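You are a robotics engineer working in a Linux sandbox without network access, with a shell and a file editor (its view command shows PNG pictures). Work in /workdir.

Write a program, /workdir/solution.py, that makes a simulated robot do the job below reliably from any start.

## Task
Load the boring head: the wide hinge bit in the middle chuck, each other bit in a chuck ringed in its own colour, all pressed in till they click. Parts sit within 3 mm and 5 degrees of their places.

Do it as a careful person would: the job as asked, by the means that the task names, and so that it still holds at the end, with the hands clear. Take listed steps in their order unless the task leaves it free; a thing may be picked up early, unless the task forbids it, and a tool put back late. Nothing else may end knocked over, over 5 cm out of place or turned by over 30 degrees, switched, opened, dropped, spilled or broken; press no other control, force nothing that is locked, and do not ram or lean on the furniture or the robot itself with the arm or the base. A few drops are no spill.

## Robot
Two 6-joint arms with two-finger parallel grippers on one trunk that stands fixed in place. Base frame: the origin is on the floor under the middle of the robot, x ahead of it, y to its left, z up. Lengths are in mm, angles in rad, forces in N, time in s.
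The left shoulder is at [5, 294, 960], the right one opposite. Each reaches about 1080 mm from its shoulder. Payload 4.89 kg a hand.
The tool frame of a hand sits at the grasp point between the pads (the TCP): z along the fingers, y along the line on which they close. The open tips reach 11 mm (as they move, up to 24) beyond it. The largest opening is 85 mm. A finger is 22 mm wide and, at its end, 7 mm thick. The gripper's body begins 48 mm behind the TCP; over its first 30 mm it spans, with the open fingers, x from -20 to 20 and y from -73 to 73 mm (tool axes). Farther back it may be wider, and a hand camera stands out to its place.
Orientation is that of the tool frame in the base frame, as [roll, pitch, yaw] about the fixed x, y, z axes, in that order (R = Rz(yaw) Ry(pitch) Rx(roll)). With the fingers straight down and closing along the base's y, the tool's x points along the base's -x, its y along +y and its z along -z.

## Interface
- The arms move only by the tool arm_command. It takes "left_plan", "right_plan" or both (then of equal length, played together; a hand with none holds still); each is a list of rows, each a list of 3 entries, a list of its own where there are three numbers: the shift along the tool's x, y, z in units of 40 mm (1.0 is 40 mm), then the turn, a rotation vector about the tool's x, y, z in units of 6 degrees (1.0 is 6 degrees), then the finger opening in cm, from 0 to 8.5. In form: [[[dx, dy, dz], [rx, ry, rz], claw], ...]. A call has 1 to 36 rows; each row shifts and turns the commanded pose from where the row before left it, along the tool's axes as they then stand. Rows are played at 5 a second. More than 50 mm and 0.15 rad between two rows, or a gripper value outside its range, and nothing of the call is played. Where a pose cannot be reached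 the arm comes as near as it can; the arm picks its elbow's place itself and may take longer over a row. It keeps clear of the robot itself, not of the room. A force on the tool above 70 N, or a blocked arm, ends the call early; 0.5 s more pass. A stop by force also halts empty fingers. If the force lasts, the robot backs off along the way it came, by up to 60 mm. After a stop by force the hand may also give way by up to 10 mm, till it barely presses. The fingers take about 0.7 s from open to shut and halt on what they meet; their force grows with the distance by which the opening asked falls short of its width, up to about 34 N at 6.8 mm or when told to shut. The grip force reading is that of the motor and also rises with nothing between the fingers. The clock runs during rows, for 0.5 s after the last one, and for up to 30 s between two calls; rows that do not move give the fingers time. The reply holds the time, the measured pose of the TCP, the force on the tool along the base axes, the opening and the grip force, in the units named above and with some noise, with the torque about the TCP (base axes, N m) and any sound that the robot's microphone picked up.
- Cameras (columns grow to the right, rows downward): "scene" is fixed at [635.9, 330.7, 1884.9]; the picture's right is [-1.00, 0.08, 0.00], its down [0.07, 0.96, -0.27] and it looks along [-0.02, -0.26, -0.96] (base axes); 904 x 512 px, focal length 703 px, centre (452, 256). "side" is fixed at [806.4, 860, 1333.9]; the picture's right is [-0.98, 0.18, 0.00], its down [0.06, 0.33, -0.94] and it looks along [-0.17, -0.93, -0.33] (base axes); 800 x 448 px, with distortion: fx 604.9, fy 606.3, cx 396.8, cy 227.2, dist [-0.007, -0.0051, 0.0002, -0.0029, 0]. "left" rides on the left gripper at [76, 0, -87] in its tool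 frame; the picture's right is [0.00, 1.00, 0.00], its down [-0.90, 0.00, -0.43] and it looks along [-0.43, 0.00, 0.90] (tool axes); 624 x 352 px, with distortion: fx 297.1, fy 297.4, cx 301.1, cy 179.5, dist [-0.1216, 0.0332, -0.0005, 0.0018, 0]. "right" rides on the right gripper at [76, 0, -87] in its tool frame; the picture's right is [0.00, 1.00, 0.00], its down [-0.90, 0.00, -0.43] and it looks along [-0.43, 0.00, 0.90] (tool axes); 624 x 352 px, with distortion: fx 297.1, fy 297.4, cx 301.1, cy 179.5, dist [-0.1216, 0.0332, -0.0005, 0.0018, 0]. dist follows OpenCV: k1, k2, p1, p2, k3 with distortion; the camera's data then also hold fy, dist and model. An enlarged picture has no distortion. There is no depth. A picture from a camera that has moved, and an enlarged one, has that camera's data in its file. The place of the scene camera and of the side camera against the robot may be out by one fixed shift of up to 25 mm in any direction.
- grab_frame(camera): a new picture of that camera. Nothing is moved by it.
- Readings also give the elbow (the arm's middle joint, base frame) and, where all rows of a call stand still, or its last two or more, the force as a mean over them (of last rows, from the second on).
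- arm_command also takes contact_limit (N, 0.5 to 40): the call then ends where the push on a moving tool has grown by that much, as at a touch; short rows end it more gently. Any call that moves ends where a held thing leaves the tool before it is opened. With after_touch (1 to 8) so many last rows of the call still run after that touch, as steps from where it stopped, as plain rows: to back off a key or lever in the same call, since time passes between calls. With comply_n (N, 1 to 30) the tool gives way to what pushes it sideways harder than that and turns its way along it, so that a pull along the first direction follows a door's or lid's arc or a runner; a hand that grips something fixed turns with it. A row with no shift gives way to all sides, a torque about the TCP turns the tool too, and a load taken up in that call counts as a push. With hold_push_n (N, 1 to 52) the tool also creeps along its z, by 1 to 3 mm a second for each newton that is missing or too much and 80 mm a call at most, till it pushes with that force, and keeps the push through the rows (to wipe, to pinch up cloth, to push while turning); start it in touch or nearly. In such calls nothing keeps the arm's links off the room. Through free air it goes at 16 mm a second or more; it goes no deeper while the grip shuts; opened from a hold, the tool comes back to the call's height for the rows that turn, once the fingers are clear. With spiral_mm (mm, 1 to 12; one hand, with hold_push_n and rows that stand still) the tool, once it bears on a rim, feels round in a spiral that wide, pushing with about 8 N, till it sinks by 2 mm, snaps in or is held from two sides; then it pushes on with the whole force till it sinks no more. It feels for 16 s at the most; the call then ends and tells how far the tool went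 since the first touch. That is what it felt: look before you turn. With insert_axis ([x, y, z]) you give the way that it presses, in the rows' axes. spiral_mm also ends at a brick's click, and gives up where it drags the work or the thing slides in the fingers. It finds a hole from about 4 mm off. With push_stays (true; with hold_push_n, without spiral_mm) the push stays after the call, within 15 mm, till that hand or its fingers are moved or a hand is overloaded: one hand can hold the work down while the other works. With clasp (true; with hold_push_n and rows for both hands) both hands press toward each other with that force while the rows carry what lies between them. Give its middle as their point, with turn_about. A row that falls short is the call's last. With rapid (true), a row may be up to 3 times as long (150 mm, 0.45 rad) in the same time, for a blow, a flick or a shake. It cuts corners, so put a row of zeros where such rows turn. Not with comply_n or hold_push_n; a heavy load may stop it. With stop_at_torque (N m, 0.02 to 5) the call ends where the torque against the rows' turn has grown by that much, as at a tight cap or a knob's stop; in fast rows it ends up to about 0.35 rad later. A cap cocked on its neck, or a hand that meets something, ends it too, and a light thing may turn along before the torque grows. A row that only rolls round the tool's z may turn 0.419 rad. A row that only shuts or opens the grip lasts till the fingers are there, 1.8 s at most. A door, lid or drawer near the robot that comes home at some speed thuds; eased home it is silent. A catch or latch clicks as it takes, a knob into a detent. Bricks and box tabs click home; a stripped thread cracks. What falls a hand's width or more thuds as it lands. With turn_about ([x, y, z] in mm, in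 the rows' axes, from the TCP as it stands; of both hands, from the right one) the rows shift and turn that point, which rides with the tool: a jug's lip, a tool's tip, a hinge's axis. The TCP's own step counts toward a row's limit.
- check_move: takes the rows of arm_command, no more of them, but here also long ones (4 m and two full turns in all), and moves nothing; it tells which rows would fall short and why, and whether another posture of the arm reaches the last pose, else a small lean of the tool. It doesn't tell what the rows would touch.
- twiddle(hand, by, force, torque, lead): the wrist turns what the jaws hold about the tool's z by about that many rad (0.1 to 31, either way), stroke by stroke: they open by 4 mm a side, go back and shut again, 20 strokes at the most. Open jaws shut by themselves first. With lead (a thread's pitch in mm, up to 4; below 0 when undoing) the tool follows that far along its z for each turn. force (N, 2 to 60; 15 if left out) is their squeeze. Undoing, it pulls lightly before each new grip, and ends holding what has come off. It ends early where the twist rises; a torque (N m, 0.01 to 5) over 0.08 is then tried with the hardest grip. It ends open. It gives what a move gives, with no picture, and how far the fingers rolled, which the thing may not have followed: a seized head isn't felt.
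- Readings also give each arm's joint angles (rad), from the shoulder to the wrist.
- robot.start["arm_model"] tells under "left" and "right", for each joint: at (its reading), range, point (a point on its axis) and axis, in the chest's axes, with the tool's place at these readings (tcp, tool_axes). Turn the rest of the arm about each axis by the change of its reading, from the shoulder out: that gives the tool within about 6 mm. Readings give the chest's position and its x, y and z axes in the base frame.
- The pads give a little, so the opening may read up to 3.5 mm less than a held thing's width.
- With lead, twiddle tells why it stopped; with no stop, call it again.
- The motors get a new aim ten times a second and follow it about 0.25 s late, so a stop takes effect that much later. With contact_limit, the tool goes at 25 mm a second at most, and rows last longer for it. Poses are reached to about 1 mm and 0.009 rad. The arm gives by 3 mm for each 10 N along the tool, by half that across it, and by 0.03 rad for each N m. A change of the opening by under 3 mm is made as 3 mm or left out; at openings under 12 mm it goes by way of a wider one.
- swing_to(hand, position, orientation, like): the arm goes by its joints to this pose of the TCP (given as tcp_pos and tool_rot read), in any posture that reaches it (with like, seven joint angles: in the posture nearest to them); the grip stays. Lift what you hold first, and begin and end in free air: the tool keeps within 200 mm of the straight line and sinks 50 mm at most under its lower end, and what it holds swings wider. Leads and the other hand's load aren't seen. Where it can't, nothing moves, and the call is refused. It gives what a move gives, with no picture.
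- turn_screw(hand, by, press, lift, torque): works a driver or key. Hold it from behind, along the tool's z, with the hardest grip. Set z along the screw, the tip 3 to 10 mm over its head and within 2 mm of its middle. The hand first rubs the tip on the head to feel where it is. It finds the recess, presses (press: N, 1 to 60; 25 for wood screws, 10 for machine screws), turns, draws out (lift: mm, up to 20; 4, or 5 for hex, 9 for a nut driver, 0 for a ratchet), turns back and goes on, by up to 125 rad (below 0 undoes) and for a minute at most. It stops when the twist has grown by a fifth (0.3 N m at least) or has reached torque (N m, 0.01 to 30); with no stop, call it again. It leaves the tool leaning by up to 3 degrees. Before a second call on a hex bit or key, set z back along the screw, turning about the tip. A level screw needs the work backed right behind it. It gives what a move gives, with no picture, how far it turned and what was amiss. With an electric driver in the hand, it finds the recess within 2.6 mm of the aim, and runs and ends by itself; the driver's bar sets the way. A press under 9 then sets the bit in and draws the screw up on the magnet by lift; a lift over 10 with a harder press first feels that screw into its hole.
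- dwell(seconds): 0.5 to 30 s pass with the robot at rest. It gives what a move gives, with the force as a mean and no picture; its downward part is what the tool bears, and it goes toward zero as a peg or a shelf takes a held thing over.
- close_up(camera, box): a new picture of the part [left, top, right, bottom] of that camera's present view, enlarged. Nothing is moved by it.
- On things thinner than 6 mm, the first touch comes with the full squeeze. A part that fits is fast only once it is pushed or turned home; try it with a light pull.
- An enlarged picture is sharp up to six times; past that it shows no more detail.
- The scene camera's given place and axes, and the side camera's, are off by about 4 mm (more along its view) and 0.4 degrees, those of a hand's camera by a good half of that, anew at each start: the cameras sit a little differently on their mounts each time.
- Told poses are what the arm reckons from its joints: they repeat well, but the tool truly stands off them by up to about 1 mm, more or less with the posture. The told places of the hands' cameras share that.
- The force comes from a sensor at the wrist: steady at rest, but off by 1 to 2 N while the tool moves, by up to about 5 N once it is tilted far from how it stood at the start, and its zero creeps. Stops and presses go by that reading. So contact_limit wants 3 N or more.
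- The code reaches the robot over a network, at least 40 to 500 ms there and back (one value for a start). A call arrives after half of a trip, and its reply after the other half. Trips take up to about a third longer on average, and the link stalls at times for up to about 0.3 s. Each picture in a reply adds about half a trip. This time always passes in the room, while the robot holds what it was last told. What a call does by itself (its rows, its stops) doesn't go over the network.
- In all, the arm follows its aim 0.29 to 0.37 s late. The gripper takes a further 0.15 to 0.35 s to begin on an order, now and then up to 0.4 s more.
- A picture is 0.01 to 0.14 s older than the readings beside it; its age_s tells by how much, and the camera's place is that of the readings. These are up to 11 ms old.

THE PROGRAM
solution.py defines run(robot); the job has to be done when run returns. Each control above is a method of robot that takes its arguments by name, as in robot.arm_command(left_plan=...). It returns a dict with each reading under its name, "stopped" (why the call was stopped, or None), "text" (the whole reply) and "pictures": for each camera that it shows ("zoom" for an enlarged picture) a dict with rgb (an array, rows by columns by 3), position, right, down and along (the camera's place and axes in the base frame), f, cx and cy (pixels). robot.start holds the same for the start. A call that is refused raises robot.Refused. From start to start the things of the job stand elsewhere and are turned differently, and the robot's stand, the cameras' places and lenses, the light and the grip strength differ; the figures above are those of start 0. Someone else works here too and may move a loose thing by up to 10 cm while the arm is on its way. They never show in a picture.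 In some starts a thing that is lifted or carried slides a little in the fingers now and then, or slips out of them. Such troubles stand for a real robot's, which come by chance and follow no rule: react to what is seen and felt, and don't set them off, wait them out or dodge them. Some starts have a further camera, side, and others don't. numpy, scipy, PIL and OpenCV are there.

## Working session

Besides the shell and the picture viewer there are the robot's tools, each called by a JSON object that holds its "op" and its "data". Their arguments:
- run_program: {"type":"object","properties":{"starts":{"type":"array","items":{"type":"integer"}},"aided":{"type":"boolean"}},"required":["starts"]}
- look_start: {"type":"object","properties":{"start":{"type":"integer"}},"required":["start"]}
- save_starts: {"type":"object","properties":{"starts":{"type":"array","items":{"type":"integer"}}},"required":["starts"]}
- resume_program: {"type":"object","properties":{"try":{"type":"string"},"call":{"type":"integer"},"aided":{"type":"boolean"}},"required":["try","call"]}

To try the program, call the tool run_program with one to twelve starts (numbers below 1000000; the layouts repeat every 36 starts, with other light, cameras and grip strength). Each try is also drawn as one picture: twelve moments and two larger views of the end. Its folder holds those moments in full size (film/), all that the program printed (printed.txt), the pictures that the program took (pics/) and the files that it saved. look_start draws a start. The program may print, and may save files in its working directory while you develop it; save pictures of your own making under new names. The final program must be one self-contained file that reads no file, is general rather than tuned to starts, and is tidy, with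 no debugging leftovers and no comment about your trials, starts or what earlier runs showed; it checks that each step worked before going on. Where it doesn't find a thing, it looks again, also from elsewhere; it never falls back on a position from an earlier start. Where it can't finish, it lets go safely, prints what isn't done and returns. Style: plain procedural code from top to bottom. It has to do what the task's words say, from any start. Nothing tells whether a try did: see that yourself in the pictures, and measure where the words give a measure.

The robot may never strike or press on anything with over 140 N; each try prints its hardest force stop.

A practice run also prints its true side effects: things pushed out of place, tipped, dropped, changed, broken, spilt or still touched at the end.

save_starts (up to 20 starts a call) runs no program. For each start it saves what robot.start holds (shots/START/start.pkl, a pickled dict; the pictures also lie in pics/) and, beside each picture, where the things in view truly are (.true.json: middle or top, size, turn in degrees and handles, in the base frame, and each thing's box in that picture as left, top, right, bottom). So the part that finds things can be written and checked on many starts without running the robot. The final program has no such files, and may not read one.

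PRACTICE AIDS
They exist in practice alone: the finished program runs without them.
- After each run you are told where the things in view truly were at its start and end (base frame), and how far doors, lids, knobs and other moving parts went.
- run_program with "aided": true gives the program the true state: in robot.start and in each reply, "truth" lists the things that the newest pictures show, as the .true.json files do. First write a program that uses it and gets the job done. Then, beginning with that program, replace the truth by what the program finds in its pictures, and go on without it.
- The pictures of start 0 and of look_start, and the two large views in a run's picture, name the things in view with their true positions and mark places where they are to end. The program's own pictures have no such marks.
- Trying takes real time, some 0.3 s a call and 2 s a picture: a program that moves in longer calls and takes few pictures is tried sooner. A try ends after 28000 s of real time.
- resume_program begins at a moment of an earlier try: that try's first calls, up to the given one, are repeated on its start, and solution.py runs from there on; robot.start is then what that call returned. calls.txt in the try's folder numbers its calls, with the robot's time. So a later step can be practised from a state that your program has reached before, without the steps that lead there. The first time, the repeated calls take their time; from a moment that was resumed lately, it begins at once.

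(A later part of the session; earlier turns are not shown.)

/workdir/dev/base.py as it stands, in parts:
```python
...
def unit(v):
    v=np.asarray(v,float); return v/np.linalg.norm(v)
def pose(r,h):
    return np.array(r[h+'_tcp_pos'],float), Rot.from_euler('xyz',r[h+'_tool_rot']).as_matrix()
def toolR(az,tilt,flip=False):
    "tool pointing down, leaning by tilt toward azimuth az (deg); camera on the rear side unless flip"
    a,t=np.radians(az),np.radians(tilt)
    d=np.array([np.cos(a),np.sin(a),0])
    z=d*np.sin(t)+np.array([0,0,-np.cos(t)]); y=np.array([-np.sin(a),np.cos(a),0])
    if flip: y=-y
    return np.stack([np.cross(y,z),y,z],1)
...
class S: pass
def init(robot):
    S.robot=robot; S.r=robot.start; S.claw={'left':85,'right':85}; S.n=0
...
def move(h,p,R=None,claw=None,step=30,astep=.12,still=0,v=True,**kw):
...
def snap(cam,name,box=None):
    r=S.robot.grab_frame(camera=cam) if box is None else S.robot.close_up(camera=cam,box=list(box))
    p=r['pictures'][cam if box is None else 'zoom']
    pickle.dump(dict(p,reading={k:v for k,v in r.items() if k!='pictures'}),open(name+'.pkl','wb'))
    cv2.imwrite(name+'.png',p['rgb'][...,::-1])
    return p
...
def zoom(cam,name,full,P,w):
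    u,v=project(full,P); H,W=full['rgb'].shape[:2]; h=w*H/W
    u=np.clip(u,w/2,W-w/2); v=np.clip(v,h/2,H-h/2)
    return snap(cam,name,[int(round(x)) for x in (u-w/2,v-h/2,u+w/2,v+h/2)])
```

```bash
cd /workdir; ls -la runs/004_start0 runs/004_start0/pics; head -c 2500 runs/004_start0/printed.txt; cat runs/004_start0/calls.txt | cut -c1-200
```

```text
runs/004_start0:
total 21360
drwxr-xr-x 4 agent agent    4096 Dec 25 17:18 .
drwxr-xr-x 4 agent agent    4096 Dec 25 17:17 ..
-rw-r--r-- 1 agent agent     476 Jan  1  1970 calls.txt
drwxr-xr-x 2 agent agent    4096 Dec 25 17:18 film
-rw-r--r-- 1 agent agent 1281475 Jan  1  1970 film.png
-rw-r--r-- 1 agent agent  661061 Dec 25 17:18 g1.pkl
-rw-r--r-- 1 agent agent  378632 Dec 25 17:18 g1.png
-rw-r--r-- 1 agent agent 1077317 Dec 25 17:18 g1s.pkl
-rw-r--r-- 1 agent agent  584351 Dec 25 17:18 g1s.png
-rw-r--r-- 1 agent agent  661061 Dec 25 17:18 g2.pkl
-rw-r--r-- 1 agent agent  377813 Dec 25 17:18 g2.png
-rw-r--r-- 1 agent agent  661061 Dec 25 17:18 g3.pkl
-rw-r--r-- 1 agent agent  379155 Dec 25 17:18 g3.png
-rw-r--r-- 1 agent agent  661061 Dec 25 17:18 g4.pkl
-rw-r--r-- 1 agent agent  379372 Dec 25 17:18 g4.png
-rw-r--r-- 1 agent agent  661681 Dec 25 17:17 l1.pkl
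-rw-r--r-- 1 agent agent  349773 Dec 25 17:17 l1.png
-rw-r--r-- 1 agent agent  657909 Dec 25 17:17 l1z.pkl
-rw-r--r-- 1 agent agent  326195 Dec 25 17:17 l1z.png
-rw-r--r-- 1 agent agent  661681 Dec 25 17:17 l2.pkl
-rw-r--r-- 1 agent agent  368924 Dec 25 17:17 l2.png
-rw-r--r-- 1 agent agent  657909 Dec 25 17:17 l2z.pkl
-rw-r--r-- 1 agent agent  327511 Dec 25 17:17 l2z.png
-rw-r--r-- 1 agent agent  661680 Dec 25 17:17 l3.pkl
-rw-r--r-- 1 agent agent  328239 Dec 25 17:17 l3.png
-rw-r--r-- 1 agent agent  657908 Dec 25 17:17 l3z.pkl
-rw-r--r-- 1 agent agent  294458 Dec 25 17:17 l3z.png
drwxr-xr-x 2 agent agent    4096 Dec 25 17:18 pics
-rw-r--r-- 1 agent agent    5141 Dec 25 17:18 printed.txt
-rw-r--r-- 1 agent agent 1390133 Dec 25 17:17 sc1.pkl
-rw-r--r-- 1 agent agent  654324 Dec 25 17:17 sc1.png
-rw-r--r-- 1 agent agent 1390133 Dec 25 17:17 sc2.pkl
-rw-r--r-- 1 agent agent  548929 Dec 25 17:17 sc2.png
-rw-r--r-- 1 agent agent 1076789 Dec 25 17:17 sd1.pkl
-rw-r--r-- 1 agent agent  555339 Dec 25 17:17 sd1.png
-rw-r--r-- 1 agent agent 1076789 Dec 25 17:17 sd2.pkl
-rw-r--r-- 1 agent agent  469631 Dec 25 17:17 sd2.png
-rw-r--r-- 1 agent agent 1076789 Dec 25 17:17 sd3.pkl
-rw-r--r-- 1 agent agent  482724 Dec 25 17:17 sd3.png
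-rw-r--r-- 1 agent agent    4005 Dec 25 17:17 solution.py

runs/004_start0/pics:
total 8464
drwxr-xr-x 2 agent agent   4096 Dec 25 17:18 .
drwxr-xr-x 4 agent agent   4096 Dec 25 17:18 ..
-rw-r--r-- 1 agent agent    273 Jan  1  1970 000_left.json
-rw-r--r-- 1 agent agent 354469 Jan  1  1970 000_left.png
-rw-r--r-- 1 agent agent    273 Jan  1  1970 000_right.json
-rw-r--r-- 1 agent agent 332447 Jan  1  1970 000_right.png
-rw-r--r-- 1 agent agent    194 Jan  1  1970 000_scene.json
-rw-r--r-- 1 agent agent 648388 Jan  1  1970 000_scene.png
-rw-r--r-- 1 agent agent    275 Jan  1  1970 000_side.json
-rw-r--r-- 1 agent agent 558375 Jan  1  1970 000_side.png
-rw-r--r-- 1 agent agent    195 Jan  1  1970 001_zoom.json
-rw-r--r-- 1 agent agent 630345 Jan  1  1970 001_zoom.png
-rw-r--r-- 1 agent agent    197 Jan  1  1970 002_zoom.json
-rw-r--r-- 1 agent agent 544863 Jan  1  1970 002_zoom.png
-rw-r--r-- 1 agent agent    196 Jan  1  1970 003_zoom.json
-rw-r--r-- 1 agent agent 538673 Jan  1  1970 003_zoom.png
-rw-r--r-- 1 agent agent    199 Jan  1  1970 004_zoom.json
-rw-r--r-- 1 agent agent 482323 Jan  1  1970 004_zoom.png
-rw-r--r-- 1 agent agent    199 Jan  1  1970 005_zoom.json
-rw-r--r-- 1 agent agent 485592 Jan  1  1970 005_zoom.png
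-rw-r--r-- 1 agent agent    277 Jan  1  1970 008_left.json
-rw-r--r-- 1 agent agent 349972 Jan  1  1970 008_left.png
-rw-r--r-- 1 agent agent    196 Jan  1  1970 009_zoom.json
-rw-r--r-- 1 agent agent 329252 Jan  1  1970 009_zoom.png
-rw-r--r-- 1 agent agent    274 Jan  1  1970 011_left.json
-rw-r--r-- 1 agent agent 357725 Jan  1  1970 011_left.png
-rw-r--r-- 1 agent agent    196 Jan  1  1970 012_zoom.json
-rw-r--r-- 1 agent agent 330654 Jan  1  1970 012_zoom.png
-rw-r--r-- 1 agent agent    274 Jan  1  1970 015_left.json
-rw-r--r-- 1 agent agent 336468 Jan  1  1970 015_left.png
-rw-r--r-- 1 agent agent    198 Jan  1  1970 016_zoom.json
-rw-r--r-- 1 agent agent 308496 Jan  1  1970 016_zoom.png
-rw-r--r-- 1 agent agent    274 Jan  1  1970 020_right.json
-rw-r--r-- 1 agent agent 347341 Jan  1  1970 020_right.png
-rw-r--r-- 1 agent agent    275 Jan  1  1970 021_side.json
-rw-r--r-- 1 agent agent 560236 Jan  1  1970 021_side.png
-rw-r--r-- 1 agent agent    274 Jan  1  1970 023_right.json
-rw-r--r-- 1 agent agent 346238 Jan  1  1970 023_right.png
-rw-r--r-- 1 agent agent    274 Jan  1  1970 026_right.json
-rw-r--r-- 1 agent agent 347538 Jan  1  1970 026_right.png
-rw-r--r-- 1 agent agent    273 Jan  1  1970 028_right.json
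-rw-r--r-- 1 agent agent 347504 Jan  1  1970 028_right.png
/workdir/runs/004_start0 ['.link', 'solution.py', 'printed.txt', 'pics'] ['Refused', 'start']
[{'name': 'red dowel bit', 'centre': [831.0, 120.0, 949.0], 'size': [18.0, 18.0, 79.0], 'yaw': -39.0, 'tilt': 0, 'foot_top_z': [910.0, 989.0]}, {'name': 'black dowel bit', 'centre': [745.0, 12.0, 949.0], 'size': [18.0, 18.0, 79.0], 'yaw': -39.0, 'tilt': 0, 'foot_top_z': [910.0, 989.0]}, {'name': 'red dowel bit', 'centre': [802.0, 84.0, 949.0], 'size': [18.0, 18.0, 79.0], 'yaw': -39.0, 'tilt': 0, 'foot_top_z': [910.0, 989.0]}, {'name': 'hinge bit', 'centre': [911.0, 268.0, 912.0], 'size': [35.0, 35.0, 78.0], 'yaw': 102.0, 'tilt': 80, 'foot_top_z': [884.0, 940.0]}, {'name': 'red dowel bit', 'centre': [716.0, -24.0, 949.0], 'size': [18.0, 18.0, 79.0], 'yaw': -39.0, 'tilt': 0, 'foot_top_z': [910.0, 989.0]}, {'name': 'black dowel bit', 'centre': [859.0, 156.0, 949.0], 'size': [18.0, 18.0, 79.0], 'yaw': -39.0, 'tilt': 0, 'foot_top_z': [910.0, 989.0]}, {'name': 'red dowel bit', 'centre': [773.0, 48.0, 949.0], 'size': [18.0, 18.0, 79.0], 'yaw': -39.0, 'tilt': 0, 'foot_top_z': [910.0, 989.0]}]
move left [ 780   80 1120] err [-0.4  0.9 -0.7] [0.002 0.007 0.004] F [-0.4, 0.5, -0.2] w 85.2 0.0 None t 5.5 []
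    time_s: 5.5 | left_tcp_pos: [779.6, 80.9, 1119.3] | left_tool_rot: [-3.138, 0.168, 2.361] | left_force: [-0.4, 0.5, -0.2] | left_torque: [-0.09, -0.08, -0.02] | left_gripper_width: 85.2 | left_finger_force: 0.0 | left_joint angles: [0.244, 0.653, 0.0, 0.801, 1.595, 1.484, -0.531] | right_tcp_pos: [434.7, -188.6, 1258.3] | right_tool_rot: [3.14, -0.002, -3.142] | right_force: [0.0, -0.3, 0.4] | right_torque: [0.05, 0.0, 0.02] | right_gripper_width: 85.2 | right_finger_force: 0.1 | right_joint angles: [0.243, -0.127, 0.0, 1.391, 1.264, 1.569, 0.243] | left joints allow a turn about the tool's z of: [2.443, -3.491]
move left [ 780   90 1070] err [ 0.6 -0.5 -0.2] [ 0.001 -0.003 -0.001] F [-0.4, 1.5, 0.5] w 85.2 0.0 None t 7.8 []
    time_s: 7.8 | left_tcp_pos: [780.6, 89.5, 1069.8] | left_tool_rot: [3.138, 0.7, 2.353] | left_force: [-0.4, 1.5, 0.5] | left_torque: [-0.19, -0.1, -0.08] | left_gripper_width: 85.2 | left_finger_force: 0.0 | left_joint angles: [0.138, 0.454, 0.0, 1.489, 2.538, 1.173, -0.525] | right_tcp_pos: [434.9, -188.7, 1258.1] | right_tool_rot: [3.14, -0.002, -3.142] | right_force: [-0.3, -0.4, 0.1] | right_torque: [0.06, -0.03, 0.02] | right_gripper_width: 85.2 | right_finger_force: 0.1 | right_joint angles: [0.243, -0.127, 0.0, 1.391, 1.262, 1.569, 0.2431 0.1 s close_up
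2 0.5 s close_up
3 0.8 s close_up
4 1.1 s close_up
5 1.4 s close_up
6 5.5 s arm_command
7 5.6 s grab_frame
8 5.9 s close_up
9 7.8 s arm_command
10 8.0 s grab_frame
11 8.3 s close_up
12 10.6 s arm_command
13 10.8 s grab_frame
14 11.1 s close_up
15 14.0 s arm_command
16 17.8 s arm_command
17 18.0 s grab_frame
18 18.3 s grab_frame
19 20.2 s arm_command
20 20.3 s grab_frame
21 24.0 s arm_command
22 24.2 s grab_frame
23 26.1 s arm_command
24 26.3 s grab_frame
```

```bash
cd /workdir; cat > dev/mont.py <<'E'
import sys
from PIL import Image, ImageDraw
out,cols=sys.argv[1],int(sys.argv[2]); fs=sys.argv[3:]
ims=[Image.open(f).convert('RGB') for f in fs]
w=max(i.width for i in ims); h=max(i.height for i in ims)
W=Image.new('RGB',(w*cols,h*((len(ims)+cols-1)//cols)))
for k,(i,f) in enumerate(zip(ims,fs)):
    ImageDraw.Draw(i).text((4,2),'/'.join(f.split('/')[-3:]) if 'pics' in f else '/'.join(f.split('/')[-2:]),fill=(255,0,255),font_size=14); W.paste(i,((k%cols)*w,(k//cols)*h))
W.save(out,quality=92)
E
R=runs/004_start0; python3 dev/mont.py dev/m.jpg 2 $R/{sc1,sc2,sd1,sd2,sd3,g1s}.png; python3 dev/mont.py dev/m2.jpg 2 $R/{l1,l1z,l2,l2z,l3,l3z}.png;  python3 dev/mont.py dev/m3.jpg 2 $R/g{1,2,3,4}.png
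```

```text
(no output)
```

View /workdir/dev/m.jpg

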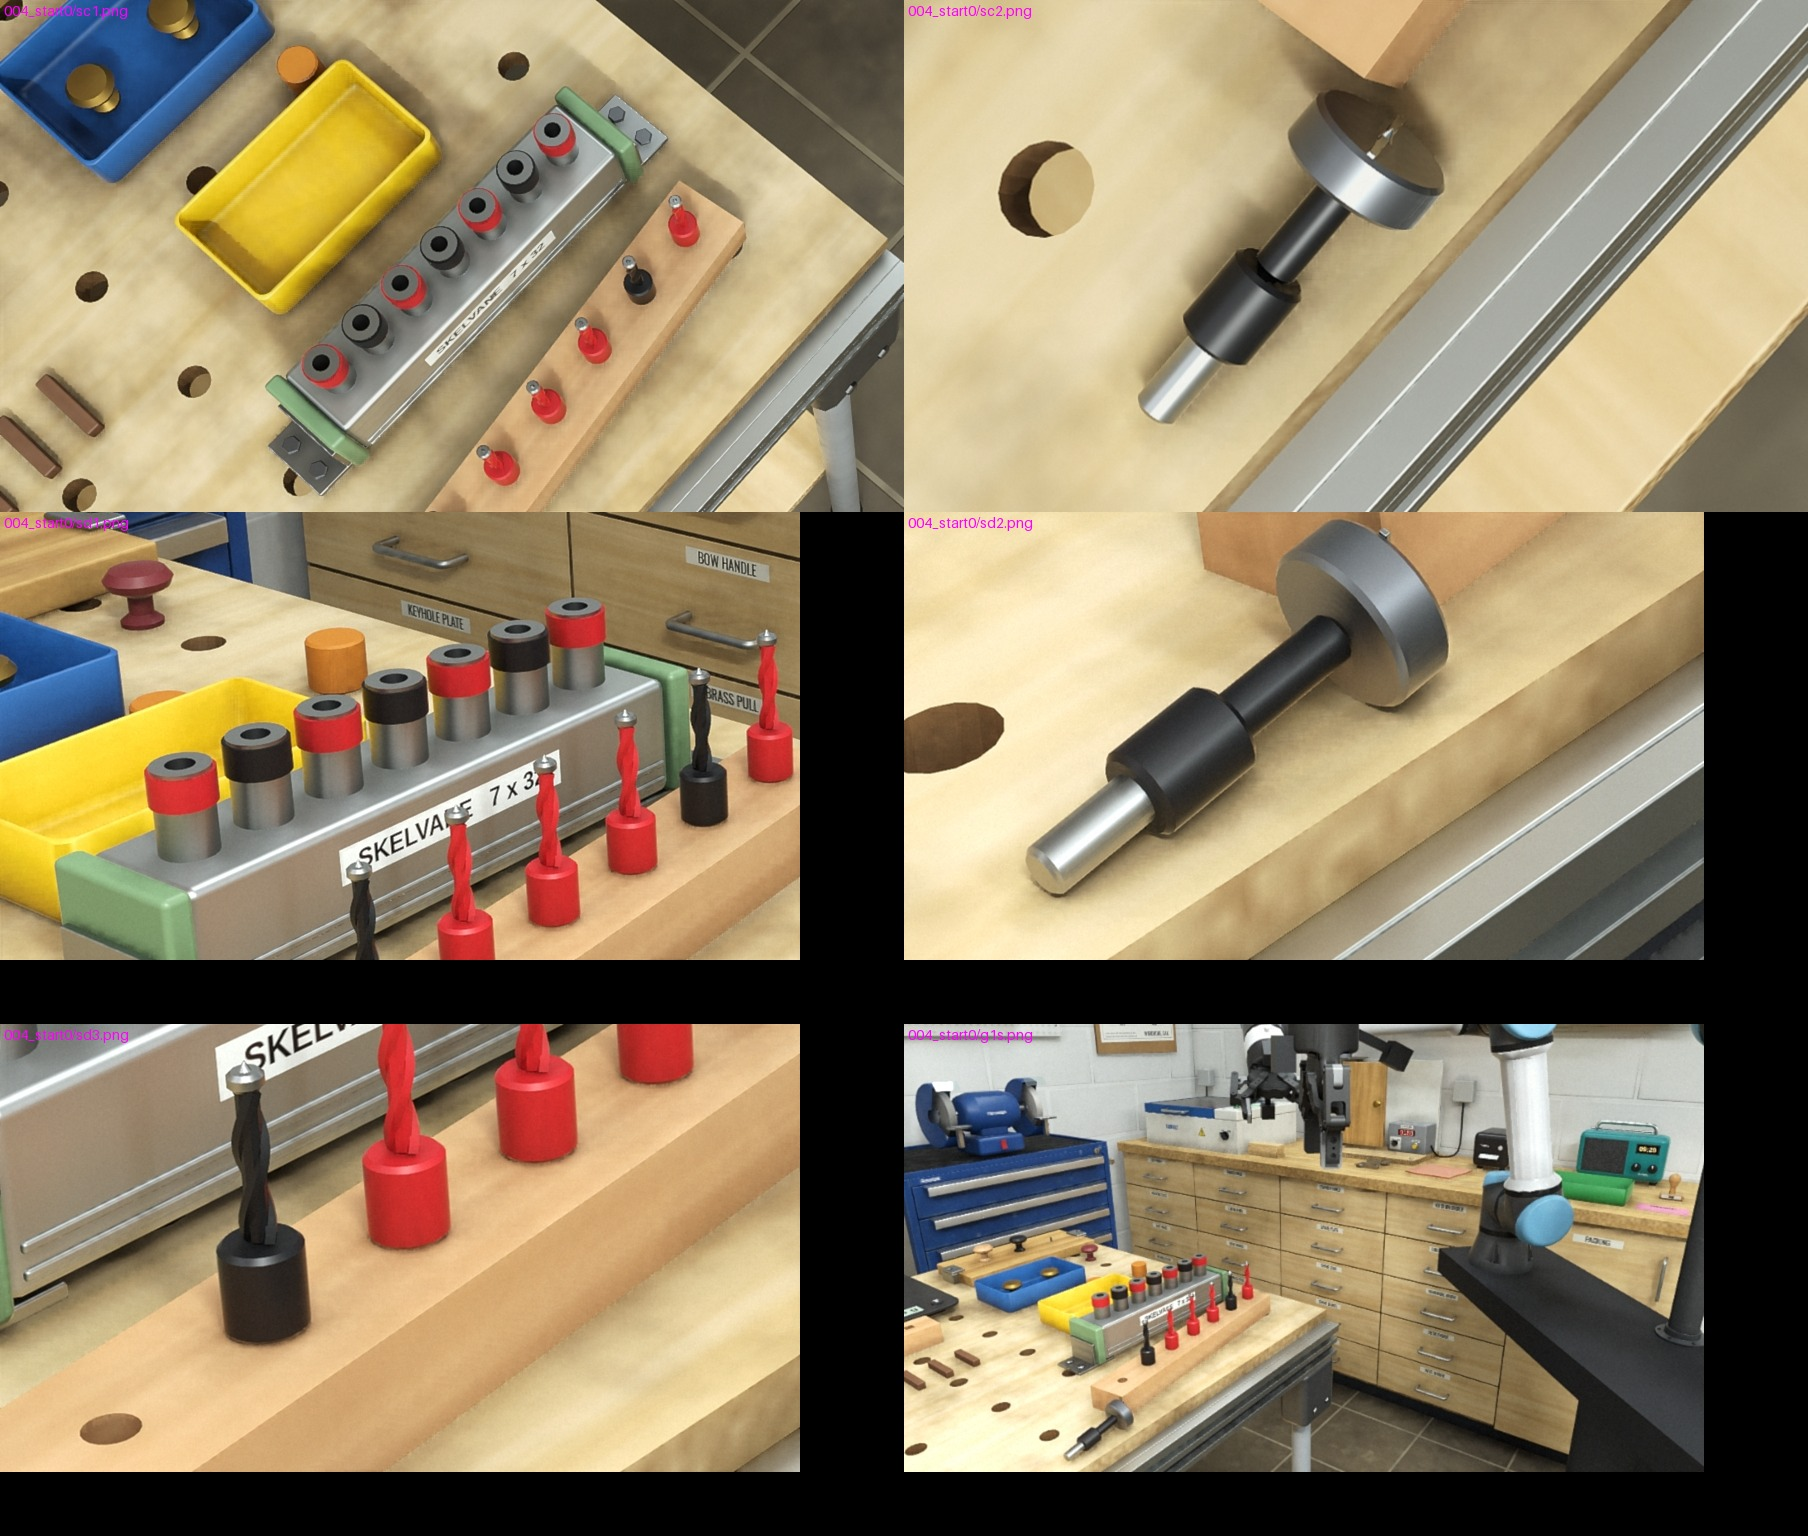

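View /workdir/dev/m2.jpg

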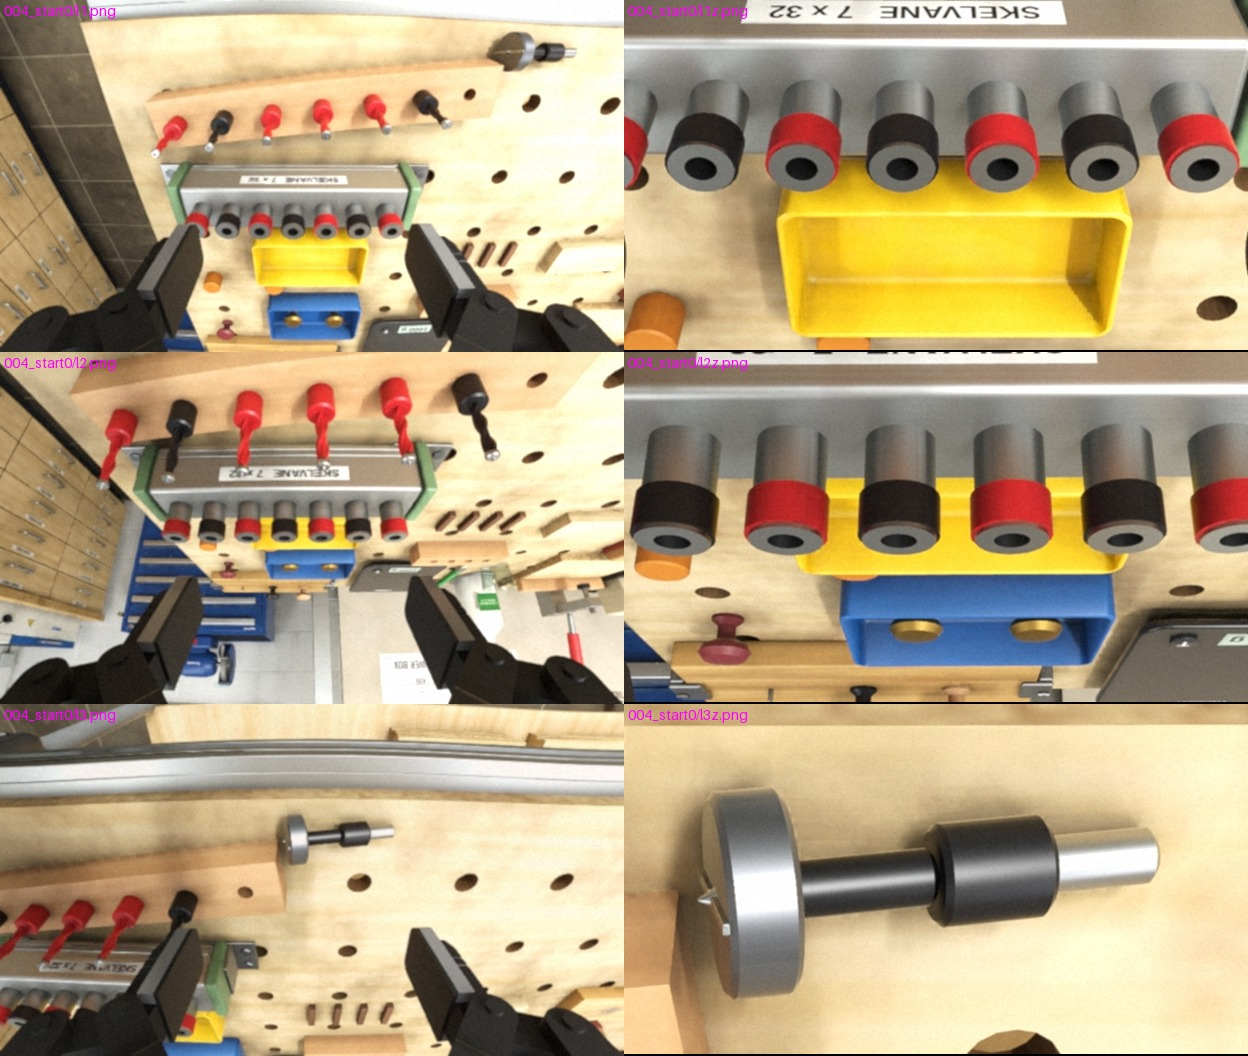

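View /workdir/dev/m3.jpg

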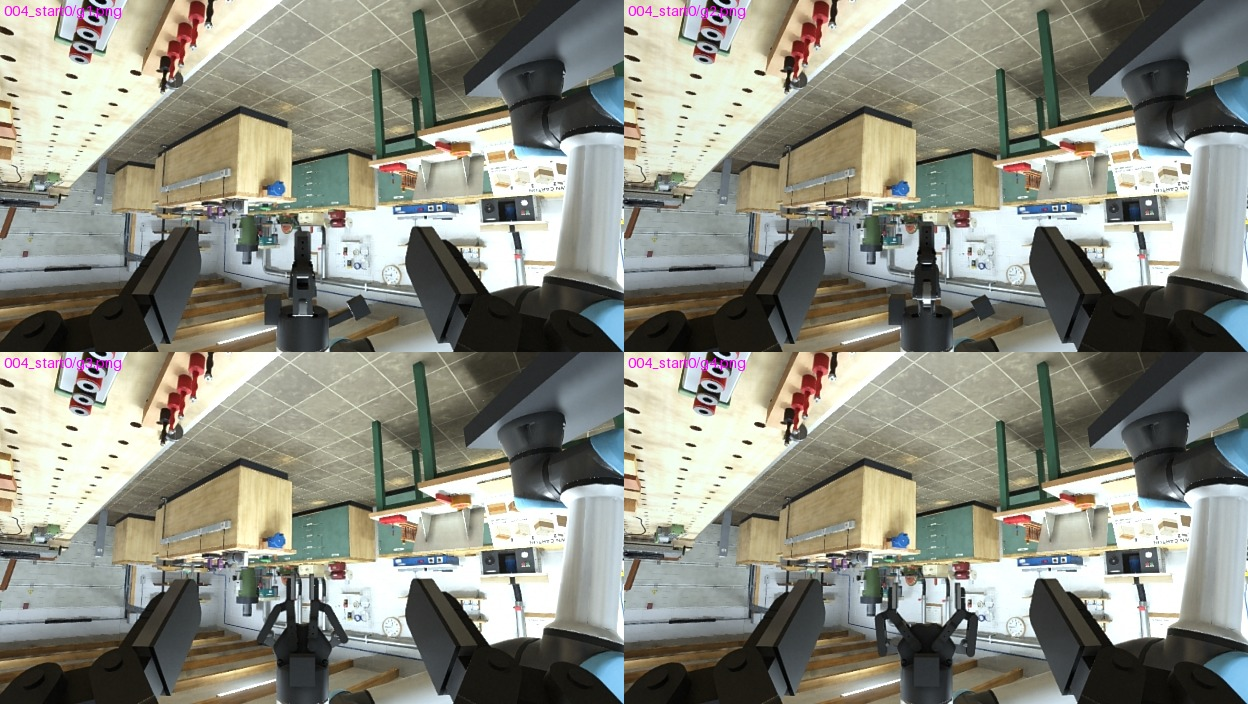

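```bash
cd /workdir; cat > dev/t1.py <<'E'
import sys; sys.path.insert(0,'dev')
from base import *
R='runs/004_start0/'
def ray(p,uv):
    return unit(p['along']+p['right']*(uv[0]-p['cx'])/p['f']+p['down']*(uv[1]-p['cy'])/p['f'])
def tri(obs):
    A=np.zeros((3,3));b=np.zeros(3)
    for p,uv in obs:
        d=ray(p,uv);M=np.eye(3)-np.outer(d,d);A+=M;b+=M@p['position']
    return np.linalg.solve(A,b)
def holes(p):
    g=cv2.GaussianBlur(p['rgb'],(0,0),1).max(2)
    n,l,st,c=cv2.connectedComponentsWithStats((g<65).astype('u1'))
    return sorted([(tuple(c[i].round(1)),tuple(st[i,2:])) for i in range(1,n) if 200<st[i,4]<900 and st[i,4]>.7*st[i,2]*st[i,3]])
a=pickle.load(open(R+'l1z.pkl','rb'));b=pickle.load(open(R+'l2z.pkl','rb'))
print({k:v for k,v in a.items() if k not in('rgb','reading')})
ha,hb=holes(a),holes(b)
print(ha);print(hb)
for z in (980,985,990):
  P=[a['position']+ray(a,u)*(z-a['position'][2])/ray(a,u)[2] for u,_ in ha]
  print(z,np.round(P,1).tolist(),np.linalg.norm(np.diff(P,axis=0),axis=1).round(2))
  P=[b['position']+ray(b,u)*(z-b['position'][2])/ray(b,u)[2] for u,_ in hb]
  print(z,np.round(P,1).tolist(),np.linalg.norm(np.diff(P,axis=0),axis=1).round(2))
E
python3 dev/t1.py
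```

```text
{'position': array([ 716. ,  144.2, 1192.6]), 'right': array([ 0.7029,  0.7113, -0.0031]), 'down': array([ 0.5834, -0.574 ,  0.5745]), 'along': array([ 0.4069, -0.4056, -0.8185]), 'f': 894.2, 'cx': 303.5, 'cy': 13.6, 'age_s': 0.021}
[((np.float64(76.5), np.float64(168.2)), (np.int32(32), np.int32(22), np.int32(537))), ((np.float64(177.2), np.float64(168.4)), (np.int32(32), np.int32(22), np.int32(553))), ((np.float64(277.9), np.float64(168.5)), (np.int32(31), np.int32(22), np.int32(545))), ((np.float64(378.3), np.float64(168.8)), (np.int32(31), np.int32(22), np.int32(528))), ((np.float64(478.9), np.float64(169.0)), (np.int32(31), np.int32(21), np.int32(511))), ((np.float64(579.2), np.float64(169.3)), (np.int32(31), np.int32(21), np.int32(499)))]
[((np.float64(47.7), np.float64(189.4)), (np.int32(36), np.int32(12), np.int32(337))), ((np.float64(161.1), np.float64(188.9)), (np.int32(35), np.int32(13), np.int32(351))), ((np.float64(274.6), np.float64(188.5)), (np.int32(35), np.int32(12), np.int32(344))), ((np.float64(354.9), np.float64(104.1)), (np.int32(7), np.int32(48), np.int32(239))), ((np.float64(387.7), np.float64(187.9)), (np.int32(34), np.int32(13), np.int32(343))), ((np.float64(500.9), np.float64(187.4)), (np.int32(34), np.int32(12), np.int32(314))), ((np.float64(611.4), np.float64(187.3)), (np.int32(27), np.int32(11), np.int32(241)))]
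980 [[813.5, -58.6, 980.0], [836.9, -34.9, 980.0], [860.3, -11.2, 980.0], [883.6, 12.4, 980.0], [907.0, 36.1, 980.0], [930.3, 59.6, 980.0]] [33.34 33.32 33.2  33.25 33.14]
980 [[818.3, -68.0, 980.0], [842.6, -43.3, 980.0], [866.9, -18.8, 980.0], [845.1, 35.4, 980.0], [891.0, 5.8, 980.0], [915.1, 30.3, 980.0], [938.8, 54.0, 980.0]] [34.61 34.57 58.36 54.55 34.35 33.55]
985 [[811.2, -53.9, 985.0], [834.0, -30.7, 985.0], [856.9, -7.5, 985.0], [879.7, 15.5, 985.0], [902.5, 38.6, 985.0], [925.3, 61.6, 985.0]] [32.56 32.54 32.42 32.46 32.36]
985 [[812.8, -56.9, 985.0], [836.0, -33.4, 985.0], [859.1, -10.0, 985.0], [838.4, 41.7, 985.0], [882.1, 13.5, 985.0], [905.1, 36.8, 985.0], [927.7, 59.4, 985.0]] [33.01 32.97 55.65 52.02 32.76 32.  ]
990 [[808.9, -49.1, 990.0], [831.2, -26.5, 990.0], [853.5, -3.9, 990.0], [875.7, 18.6, 990.0], [898.0, 41.2, 990.0], [920.2, 63.6, 990.0]] [31.77 31.75 31.64 31.68 31.58]
990 [[807.3, -45.9, 990.0], [829.3, -23.5, 990.0], [851.4, -1.2, 990.0], [831.6, 48.0, 990.0], [873.2, 21.1, 990.0], [895.1, 43.3, 990.0], [916.6, 64.9, 990.0]] [31.41 31.37 52.95 49.49 31.17 30.44]
```

```bash
cd /workdir; cat > dev/e2.py <<'E'
def brief(h):
    r=S.r
    print('   ',' | '.join(l for l in r['text'].split('\n') if not l.startswith(('chest','left' if h=='right' else 'right',h+'_elbow',h+' joints'))))
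def run(robot):
    init(robot)
    side=robot.start['pictures']['side']
    P=np.array([700,330,1150.])
    # gripper outlines
    move('left',P,toolR(0,0)); 
    zoom('side','ga',side,P+[0,0,90],420)
    move('left',P,toolR(-90,0)); 
    zoom('side','gb',side,P+[0,0,60],330)
    for w in (50,30,12):
        move('left',P,toolR(-90,0),claw=w,still=4); zoom('side','gb%d'%w,side,P+[0,0,60],330)
    move('left',[500,330,1200],toolR(0,0),claw=85)
    h='right'
    R=toolR(45,30); B=np.array([716,-24,944.]); G=B-R[:,2]*16
    move(h,G+[0,0,90],R,claw=40)
    f=snap(h,'a0'); 
    move(h,G,R,step=15,still=2); brief(h)
    snap(h,'a1'); zoom('side','a1s',side,B,133)
    move(h,G,R,claw=0,still=6); brief(h)
    snap(h,'a2'); zoom('side','a2s',side,B,133)
    move(h,G+[0,0,30],R,step=8); brief(h)
    move(h,G+[0,0,110],R); brief(h)
    snap(h,'a3')
    C=np.array([854.8,-5.3,988])-96*unit([1,1,0])
    T=C+[0,0,34]-R[:,2]*16
    move(h,T+[0,0,40],R)
    move(h,T+[0,0,5],R,still=2); brief(h)
    f=snap(h,'a4'); zoom(h,'a4z',f,C+[0,0,15],250); zoom('side','a4s',side,C+[0,0,15],133)
    print(S.r.get('truth'))
    move(h,T+[0,0,-25],R,step=3,contact_limit=6); brief(h)
    f=snap(h,'a5'); zoom('side','a5s',side,C+[0,0,15],133)
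    for k in range(12):
        p,_=pose(S.r,h)
        S.r=robot.arm_command(right_plan=[[list(R.T@np.array([0,0,-1.5])/40),[0,0,0],0]]+[[[0,0,0],[0,0,0],0]]*2); brief(h)
        if S.r[h+'_force'][2]>40: break
    f=snap(h,'a6'); zoom('side','a6s',side,C+[0,0,15],133)
    p,_=pose(S.r,h)
    move(h,p,R,claw=40,still=5); brief(h)
    move(h,p+[0,0,80],R); brief(h)
    zoom('side','a7s',side,C+[0,0,15],133)
    print(robot.grab_frame(camera='side').get('truth'))
E
cat dev/base.py dev/e2.py > solution.py
```

```text
(no output)
```

{"op": "run_program", "data": {"starts": [0], "aided": true}}

```text
start 0: the program ran to its end; ended at 59 s after 48 calls; force stops 0; side effects: none; picture: runs/005_start0/film.png
truly, at the start (base frame, mm): red dowel bit middle [831.0, 120.0, 949.0], turned -39.0 degrees; black dowel bit middle [745.0, 12.0, 949.0], turned -39.0 degrees; red dowel bit middle [802.0, 84.0, 949.0], turned -39.0 degrees; hinge bit middle [911.0, 268.0, 912.0], turned 102.0 degrees; red dowel bit middle [716.0, -24.0, 949.0], turned -39.0 degrees; black dowel bit middle [859.0, 156.0, 949.0], turned -39.0 degrees; red dowel bit middle [773.0, 48.0, 949.0], turned -39.0 degrees
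truly, at the end (base frame, mm): red dowel bit middle [831.0, 120.0, 949.0], turned -39.0 degrees; black dowel bit middle [745.0, 12.0, 949.0], turned -39.0 degrees; red dowel bit middle [802.0, 84.0, 949.0], turned -39.0 degrees; hinge bit middle [911.0, 268.0, 912.0], turned 102.0 degrees; red dowel bit middle [788.0, -75.0, 1011.0], turned -36.0 degrees; black dowel bit middle [859.0, 156.0, 949.0], turned -39.0 degrees; red dowel bit middle [773.0, 48.0, 949.0], turned -39.0 degrees; bit block middle [802.0, 84.0, 915.0], turned -129.0 degrees; yellow parts tray middle [955.0, -78.0, 917.0], turned 45.0 degrees; bench dog middle [896.0, -230.0, 898.0], turned -45.0 degrees; bench dog middle [964.0, -162.0, 898.0], turned -45.0 degrees; brass knob middle [1046.0, -205.0, 918.0], turned 161.0 degrees; blue parts tray middle [1071.0, -180.0, 917.0], turned 45.0 degrees; brass knob middle [1096.0, -155.0, 918.0], turned -35.0 degrees; walnut peg middle [1107.0, 53.0, 905.0], turned 43.0 degrees; walnut peg middle [1131.0, 78.0, 905.0], turned 43.0 degrees
t: [-3.137, 0.522, -2.348] | right_force: [0.1, -0.5, 0.8] | right_torque: [0.06, 0.05, 0.03] | right_gripper_width: 40.5 | right_finger_force: 0.0 | right_joint angles: [0.183, 0.482, 0.0, 1.271, 2.197, 1.285, -0.545]
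[{'name': 'red dowel bit', 'centre': [831.0, 120.0, 949.0], 'size': [18.0, 18.0, 79.0], 'yaw': -39.0, 'tilt': 0, 'foot_top_z': [910.0, 989.0]}, {'name': 'black dowel bit', 'centre': [745.0, 12.0, 949.0], 'size': [18.0, 18.0, 79.0], 'yaw': -39.0, 'tilt': 0, 'foot_top_z': [910.0, 989.0]}, {'name': 'red dowel bit', 'centre': [802.0, 84.0, 949.0], 'size': [18.0, 18.0, 79.0], 'yaw': -39.0, 'tilt': 0, 'foot_top_z': [910.0, 989.0]}, {'name': 'hinge bit', 'centre': [911.0, 268.0, 912.0], 'size': [35.0, 35.0, 78.0], 'yaw': 102.0, 'tilt': 80, 'foot_top_z': [884.0, 940.0]}, {'name': 'red dowel bit', 'centre': [788.0, -75.0, 1011.0], 'size': [18.0, 18.0, 79.0], 'yaw': -36.0, 'tilt': 1, 'foot_top_z': [972.0, 1051.0]}, {'name': 'black dowel bit', 'centre': [859.0, 156.0, 949.0], 'size': [18.0, 18.0, 79.0], 'yaw': -39.0, 'tilt': 0, 'foot_top_z': [910.0, 989.0]}, {'name': 'red dowel bit', 'centre': [773.0, 48.0, 949.0], 'size': [18.0, 18.0, 79.0], 'yaw': -39.0, 'tilt': 0, 'foot_top_z': [910.0, 989.0]}, {'name': 'bit block', 'centre': [802.0, 84.0, 915.0], 'size': [330.0, 50.0, 30.0], 'yaw': -129.0, 'tilt': 0, 'foot_top_z': [900.0, 930.0]}, {'name': 'yellow parts tray', 'centre': [955.0, -78.0, 917.0], 'size': [150.0, 85.0, 35.0], 'yaw': 45.0, 'tilt': 0, 'foot_top_z': [900.0, 935.0]}, {'name': 'bench dog', 'centre': [896.0, -230.0, 898.0], 'size': [27.0, 27.0, 52.0], 'yaw': -45.0, 'tilt': 0, 'foot_top_z': [872.0, 924.0]}, {'name': 'bench dog', 'centre': [964.0, -162.0, 898.0], 'size': [27.0, 27.0, 52.0], 'yaw': -45.0, 'tilt': 0, 'foot_top_z': [872.0, 924.0]}, {'name': 'brass knob', 'centre': [1046.0, -205.0, 918.0], 'size': [32.0, 32.0, 28.0], 'yaw': 161.0, 'tilt': 0, 'foot_top_z': [904.0, 932.0]}, {'name': 'blue parts tray', 'centre': [1071.0, -180.0, 917.0], 'size': [150.0, 100.0, 35.0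], 'yaw': 45.0, 'tilt': 0, 'foot_top_z': [900.0, 935.0]}, {'name': 'brass knob', 'centre': [1096.0, -155.0, 918.0], 'size': [32.0, 32.0, 28.0], 'yaw': -35.0, 'tilt': 0, 'foot_top_z': [904.0, 932.0]}, {'name': 'walnut peg', 'centre': [1107.0, 53.0, 905.0], 'size': [10.0, 10.0, 50.0], 'yaw': 43.0, 'tilt': 90, 'foot_top_z': [900.0, 910.0]}, {'name': 'walnut peg', 'centre': [1131.0, 78.0, 905.0], 'size': [10.0, 10.0, 50.0], 'yaw': 43.0, 'tilt': 90, 'foot_top_z': [900.0, 910.0]}]
```

```bash
cd /workdir; R=runs/005_start0; grep -v "^\[" $R/printed.txt | sed 's/right_//g; s/| joint angles.*\]//' | cut -c1-330; python3 dev/mont.py dev/m.jpg 2 $R/{ga,gb,gb50,gb30,gb12}.png; python3 dev/mont.py dev/m2.jpg 3 $R/{a0,a1,a2,a3,a4,a4z,a5,a6}.png;  python3 dev/mont.py dev/m3.jpg 2 $R/a{1,2,4,5,6,7}s.png
```

```text
move left [ 700.  330. 1150.] err [ 0.2  0.4 -0.8] [-0.001  0.    -0.001] F [-0.3, -0.3, -0.1] w 85.2 0.1 None t 3.5 []
move left [ 700.  330. 1150.] err [0.4 1.6 0.3] [ 0.     0.002 -0.002] F [-0.2, -0.4, 0.0] w 85.2 0.0 None t 7.4 []
move left [ 700.  330. 1150.] err [ 0.1 -0.7  0.6] [-0.     0.002  0.   ] F [-0.1, 0.2, -0.2] w 50.4 0.0 None t 9.5 []
move left [ 700.  330. 1150.] err [ 0.2  0.3 -0.7] [-0.     0.002  0.   ] F [-0.1, -0.6, 0.2] w 30.3 0.0 None t 11.6 []
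move left [ 700.  330. 1150.] err [-0.9  0.4  0.1] [-0.     0.002  0.   ] F [-0.1, -0.3, 0.2] w 12.3 0.1 None t 13.6 []
move left [ 500  330 1200] err [ 0.4 -1.1 -1.3] [ 0.001 -0.01   0.007] F [0.1, -0.1, -0.2] w 84.9 0.2 None t 17.5 []
move right [ 710.3  -29.7 1047.9] err [-0.6  0.2  0.4] [ 0.003 -0.001 -0.001] F [0.2, -0.9, 0.6] w 39.9 0.0 None t 20.9 []
move right [710.3 -29.7 957.9] err [0.1 0.2 0.3] [-0.005  0.    -0.002] F [0.3, -1.2, 0.5] w 39.9 0.0 None t 23.8 []
    time_s: 23.8 | tcp_pos: [710.4, -29.5, 958.2] | tool_rot: [-3.138, 0.52, -2.356] | force: [0.3, -1.2, 0.5] | mean force: [0.3, -1.12, 0.29] | torque: [0.13, 0.04, 0.08] | gripper_width: 39.9 | finger_force: 0.0 
move right [710.3 -29.7 957.9] err [ 0.4 -0.2 -0.8] [ 0.003  0.001 -0.   ] F [0.5, -1.1, 0.5] w 18.0 33.8 None t 26.5 []
    time_s: 26.5 | tcp_pos: [710.7, -29.9, 957.1] | tool_rot: [3.138, 0.525, -2.358] | force: [0.5, -1.1, 0.5] | mean force: [0.44, -0.99, 0.54] | torque: [0.15, 0.07, 0.1] | gripper_width: 18.0 | finger_force: 33.8 
move right [710.3 -29.7 987.9] err [0.5 0.1 0.3] [ 0.003  0.001 -0.   ] F [0.2, -1.2, 0.1] w 18.0 33.8 None t 28.7 []
    time_s: 28.7 | tcp_pos: [710.8, -29.6, 988.2] | tool_rot: [3.138, 0.525, -2.358] | force: [0.2, -1.2, 0.1] | torque: [0.14, 0.06, 0.05] | gripper_width: 18.0 | finger_force: 33.8 
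move right [ 710.3  -29.7 1067.9] err [-0.4 -0.   0. ] [-0.005  0.     0.006] F [0.6, -1.3, -0.2] w 18.0 34.0 None t 30.1 []
    time_s: 30.1 | tcp_pos: [709.9, -29.7, 1067.9] | tool_rot: [-3.138, 0.52, -2.348] | force: [0.6, -1.3, -0.2] | torque: [0.16, 0.07, 0.09] | gripper_width: 18.0 | finger_force: 34.0 
move right [ 781.3  -78.8 1075.9] err [-0.9  0.5  0.4] [ 0.004 -0.005 -0.001] F [0.0, -0.6, 0.1] w 18.0 32.9 None t 31.7 []
move right [ 781.3  -78.8 1040.9] err [-0.1 -0.9 -0.2] [-0.006  0.004 -0.001] F [0.0, -0.9, -0.2] w 18.0 33.7 None t 33.3 []
    time_s: 33.3 | tcp_pos: [781.2, -79.7, 1040.7] | tool_rot: [-3.14, 0.517, -2.356] | force: [0.0, -0.9, -0.2] | mean force: [0.35, -0.99, -0.24] | torque: [0.13, 0.03, 0.06] | gripper_width: 18.0 | finger_force: 33.7 
move right [ 781.3  -78.8 1010.9] err [ 0.8 -1.2 14.6] [-0.004  0.002 -0.003] F [0.4, -2.8, -2.8] w 17.7 34.5 stopped in row 7 (right hand): the force on the tool changed by as much as was asked; the commanded pose now lies on the row's line, as far along as the tool got t 36.4 []
    time_s: 36.4 | tcp_pos: [782.1, -80.0, 1025.5] | tool_rot: [-3.14, 0.52, -2.358] | force: [0.4, -2.8, -2.8] | torque: [-0.07, 0.12, 0.03] | gripper_width: 17.7 | finger_force: 34.5  | stopped in row 7 (right hand): the force on the tool changed by as much as was asked; the commanded pose now lies on the row's line, as far al
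    time_s: 38.4 | tcp_pos: [781.9, -79.9, 1025.7] | tool_rot: [-3.135, 0.523, -2.356] | force: [1.6, -3.8, -0.8] | mean force: [1.78, -3.91, -0.6] | torque: [-0.03, -0.03, 0.02] | gripper_width: 17.7 | finger_force: 33.7 
    time_s: 39.7 | tcp_pos: [782.1, -79.7, 1025.7] | tool_rot: [-3.136, 0.524, -2.356] | force: [0.2, -3.8, 1.1] | mean force: [-0.05, -3.87, 1.13] | torque: [-0.02, 0.11, 0.04] | gripper_width: 17.7 | finger_force: 33.9 
    time_s: 41.1 | tcp_pos: [782.0, -79.4, 1024.6] | tool_rot: [-3.133, 0.527, -2.356] | force: [2.3, -3.9, 2.9] | mean force: [2.22, -4.09, 3.25] | torque: [-0.01, 0.02, 0.04] | gripper_width: 17.7 | finger_force: 33.9 
    time_s: 42.5 | tcp_pos: [782.1, -79.5, 1023.6] | tool_rot: [-3.136, 0.525, -2.356] | force: [0.2, -4.0, 3.6] | mean force: [0.31, -4.05, 3.52] | torque: [0.01, 0.07, 0.05] | gripper_width: 17.7 | finger_force: 33.6 
    time_s: 43.9 | tcp_pos: [782.1, -79.5, 1022.0] | tool_rot: [-3.136, 0.525, -2.356] | force: [0.8, -4.2, 4.2] | mean force: [0.89, -4.14, 4.4] | torque: [0.04, 0.14, 0.1] | gripper_width: 17.7 | finger_force: 33.8 
    time_s: 45.2 | tcp_pos: [782.0, -79.5, 1021.1] | tool_rot: [-3.133, 0.529, -2.356] | force: [2.4, -4.2, 5.5] | mean force: [2.23, -4.11, 5.54] | torque: [0.05, -0.02, 0.05] | gripper_width: 17.7 | finger_force: 33.9 
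    time_s: 46.6 | tcp_pos: [782.1, -79.6, 1021.1] | tool_rot: [-3.137, 0.529, -2.356] | force: [0.2, -4.5, 7.1] | mean force: [0.09, -4.36, 6.91] | torque: [0.06, 0.06, 0.07] | gripper_width: 17.7 | finger_force: 33.7 
    time_s: 48.0 | tcp_pos: [782.1, -79.6, 1020.9] | tool_rot: [-3.137, 0.53, -2.356] | force: [-0.5, -4.2, 9.8] | mean force: [-0.48, -4.46, 9.89] | torque: [0.04, 0.03, 0.04] | gripper_width: 17.7 | finger_force: 33.6 
    time_s: 49.4 | tcp_pos: [781.8, -79.6, 1020.6] | tool_rot: [-3.135, 0.532, -2.356] | force: [-0.7, -4.5, 11.2] | mean force: [-0.66, -4.47, 11.05] | torque: [0.06, 0.06, 0.06] | gripper_width: 17.7 | finger_force: 33.7 
    time_s: 50.8 | tcp_pos: [782.4, -79.5, 1019.7] | tool_rot: [-3.135, 0.532, -2.354] | force: [-0.7, -4.3, 11.7] | mean force: [-0.73, -4.28, 11.7] | torque: [0.05, -0.03, 0.02] | gripper_width: 17.7 | finger_force: 33.8 
    time_s: 52.1 | tcp_pos: [782.2, -79.8, 1019.0] | tool_rot: [-3.131, 0.536, -2.355] | force: [0.5, -4.2, 13.3] | mean force: [0.63, -4.16, 13.2] | torque: [0.06, -0.12, 0.03] | gripper_width: 17.7 | finger_force: 33.6 
    time_s: 53.5 | tcp_pos: [782.3, -79.9, 1018.6] | tool_rot: [-3.133, 0.536, -2.355] | force: [-2.1, -4.6, 15.5] | mean force: [-1.81, -4.55, 15.28] | torque: [0.1, -0.07, 0.03] | gripper_width: 17.7 | finger_force: 33.5 
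move right [ 782.3  -79.9 1018.6] err [-0.6  1.3 -9. ] [-0.002  0.015 -0.002] F [0.1, -1.1, 0.5] w 40.5 0.0 None t 56.5 []
    time_s: 56.5 | tcp_pos: [781.7, -78.6, 1009.6] | tool_rot: [3.131, 0.512, -2.363] | force: [0.1, -1.1, 0.5] | mean force: [0.2, -1.08, 0.66] | torque: [0.15, 0.04, 0.06] | gripper_width: 40.5 | finger_force: 0.0 
move right [ 782.3  -79.9 1098.6] err [ 0.1  0.  -0.2] [-0.004 -0.002  0.006] F [0.1, -0.5, 0.8] w 40.5 0.0 None t 58.0 []
    time_s: 58.0 | tcp_pos: [782.4, -79.9, 1098.4] | tool_rot: [-3.137, 0.522, -2.348] | force: [0.1, -0.5, 0.8] | torque: [0.06, 0.05, 0.03] | gripper_width: 40.5 | finger_force: 0.0 
```

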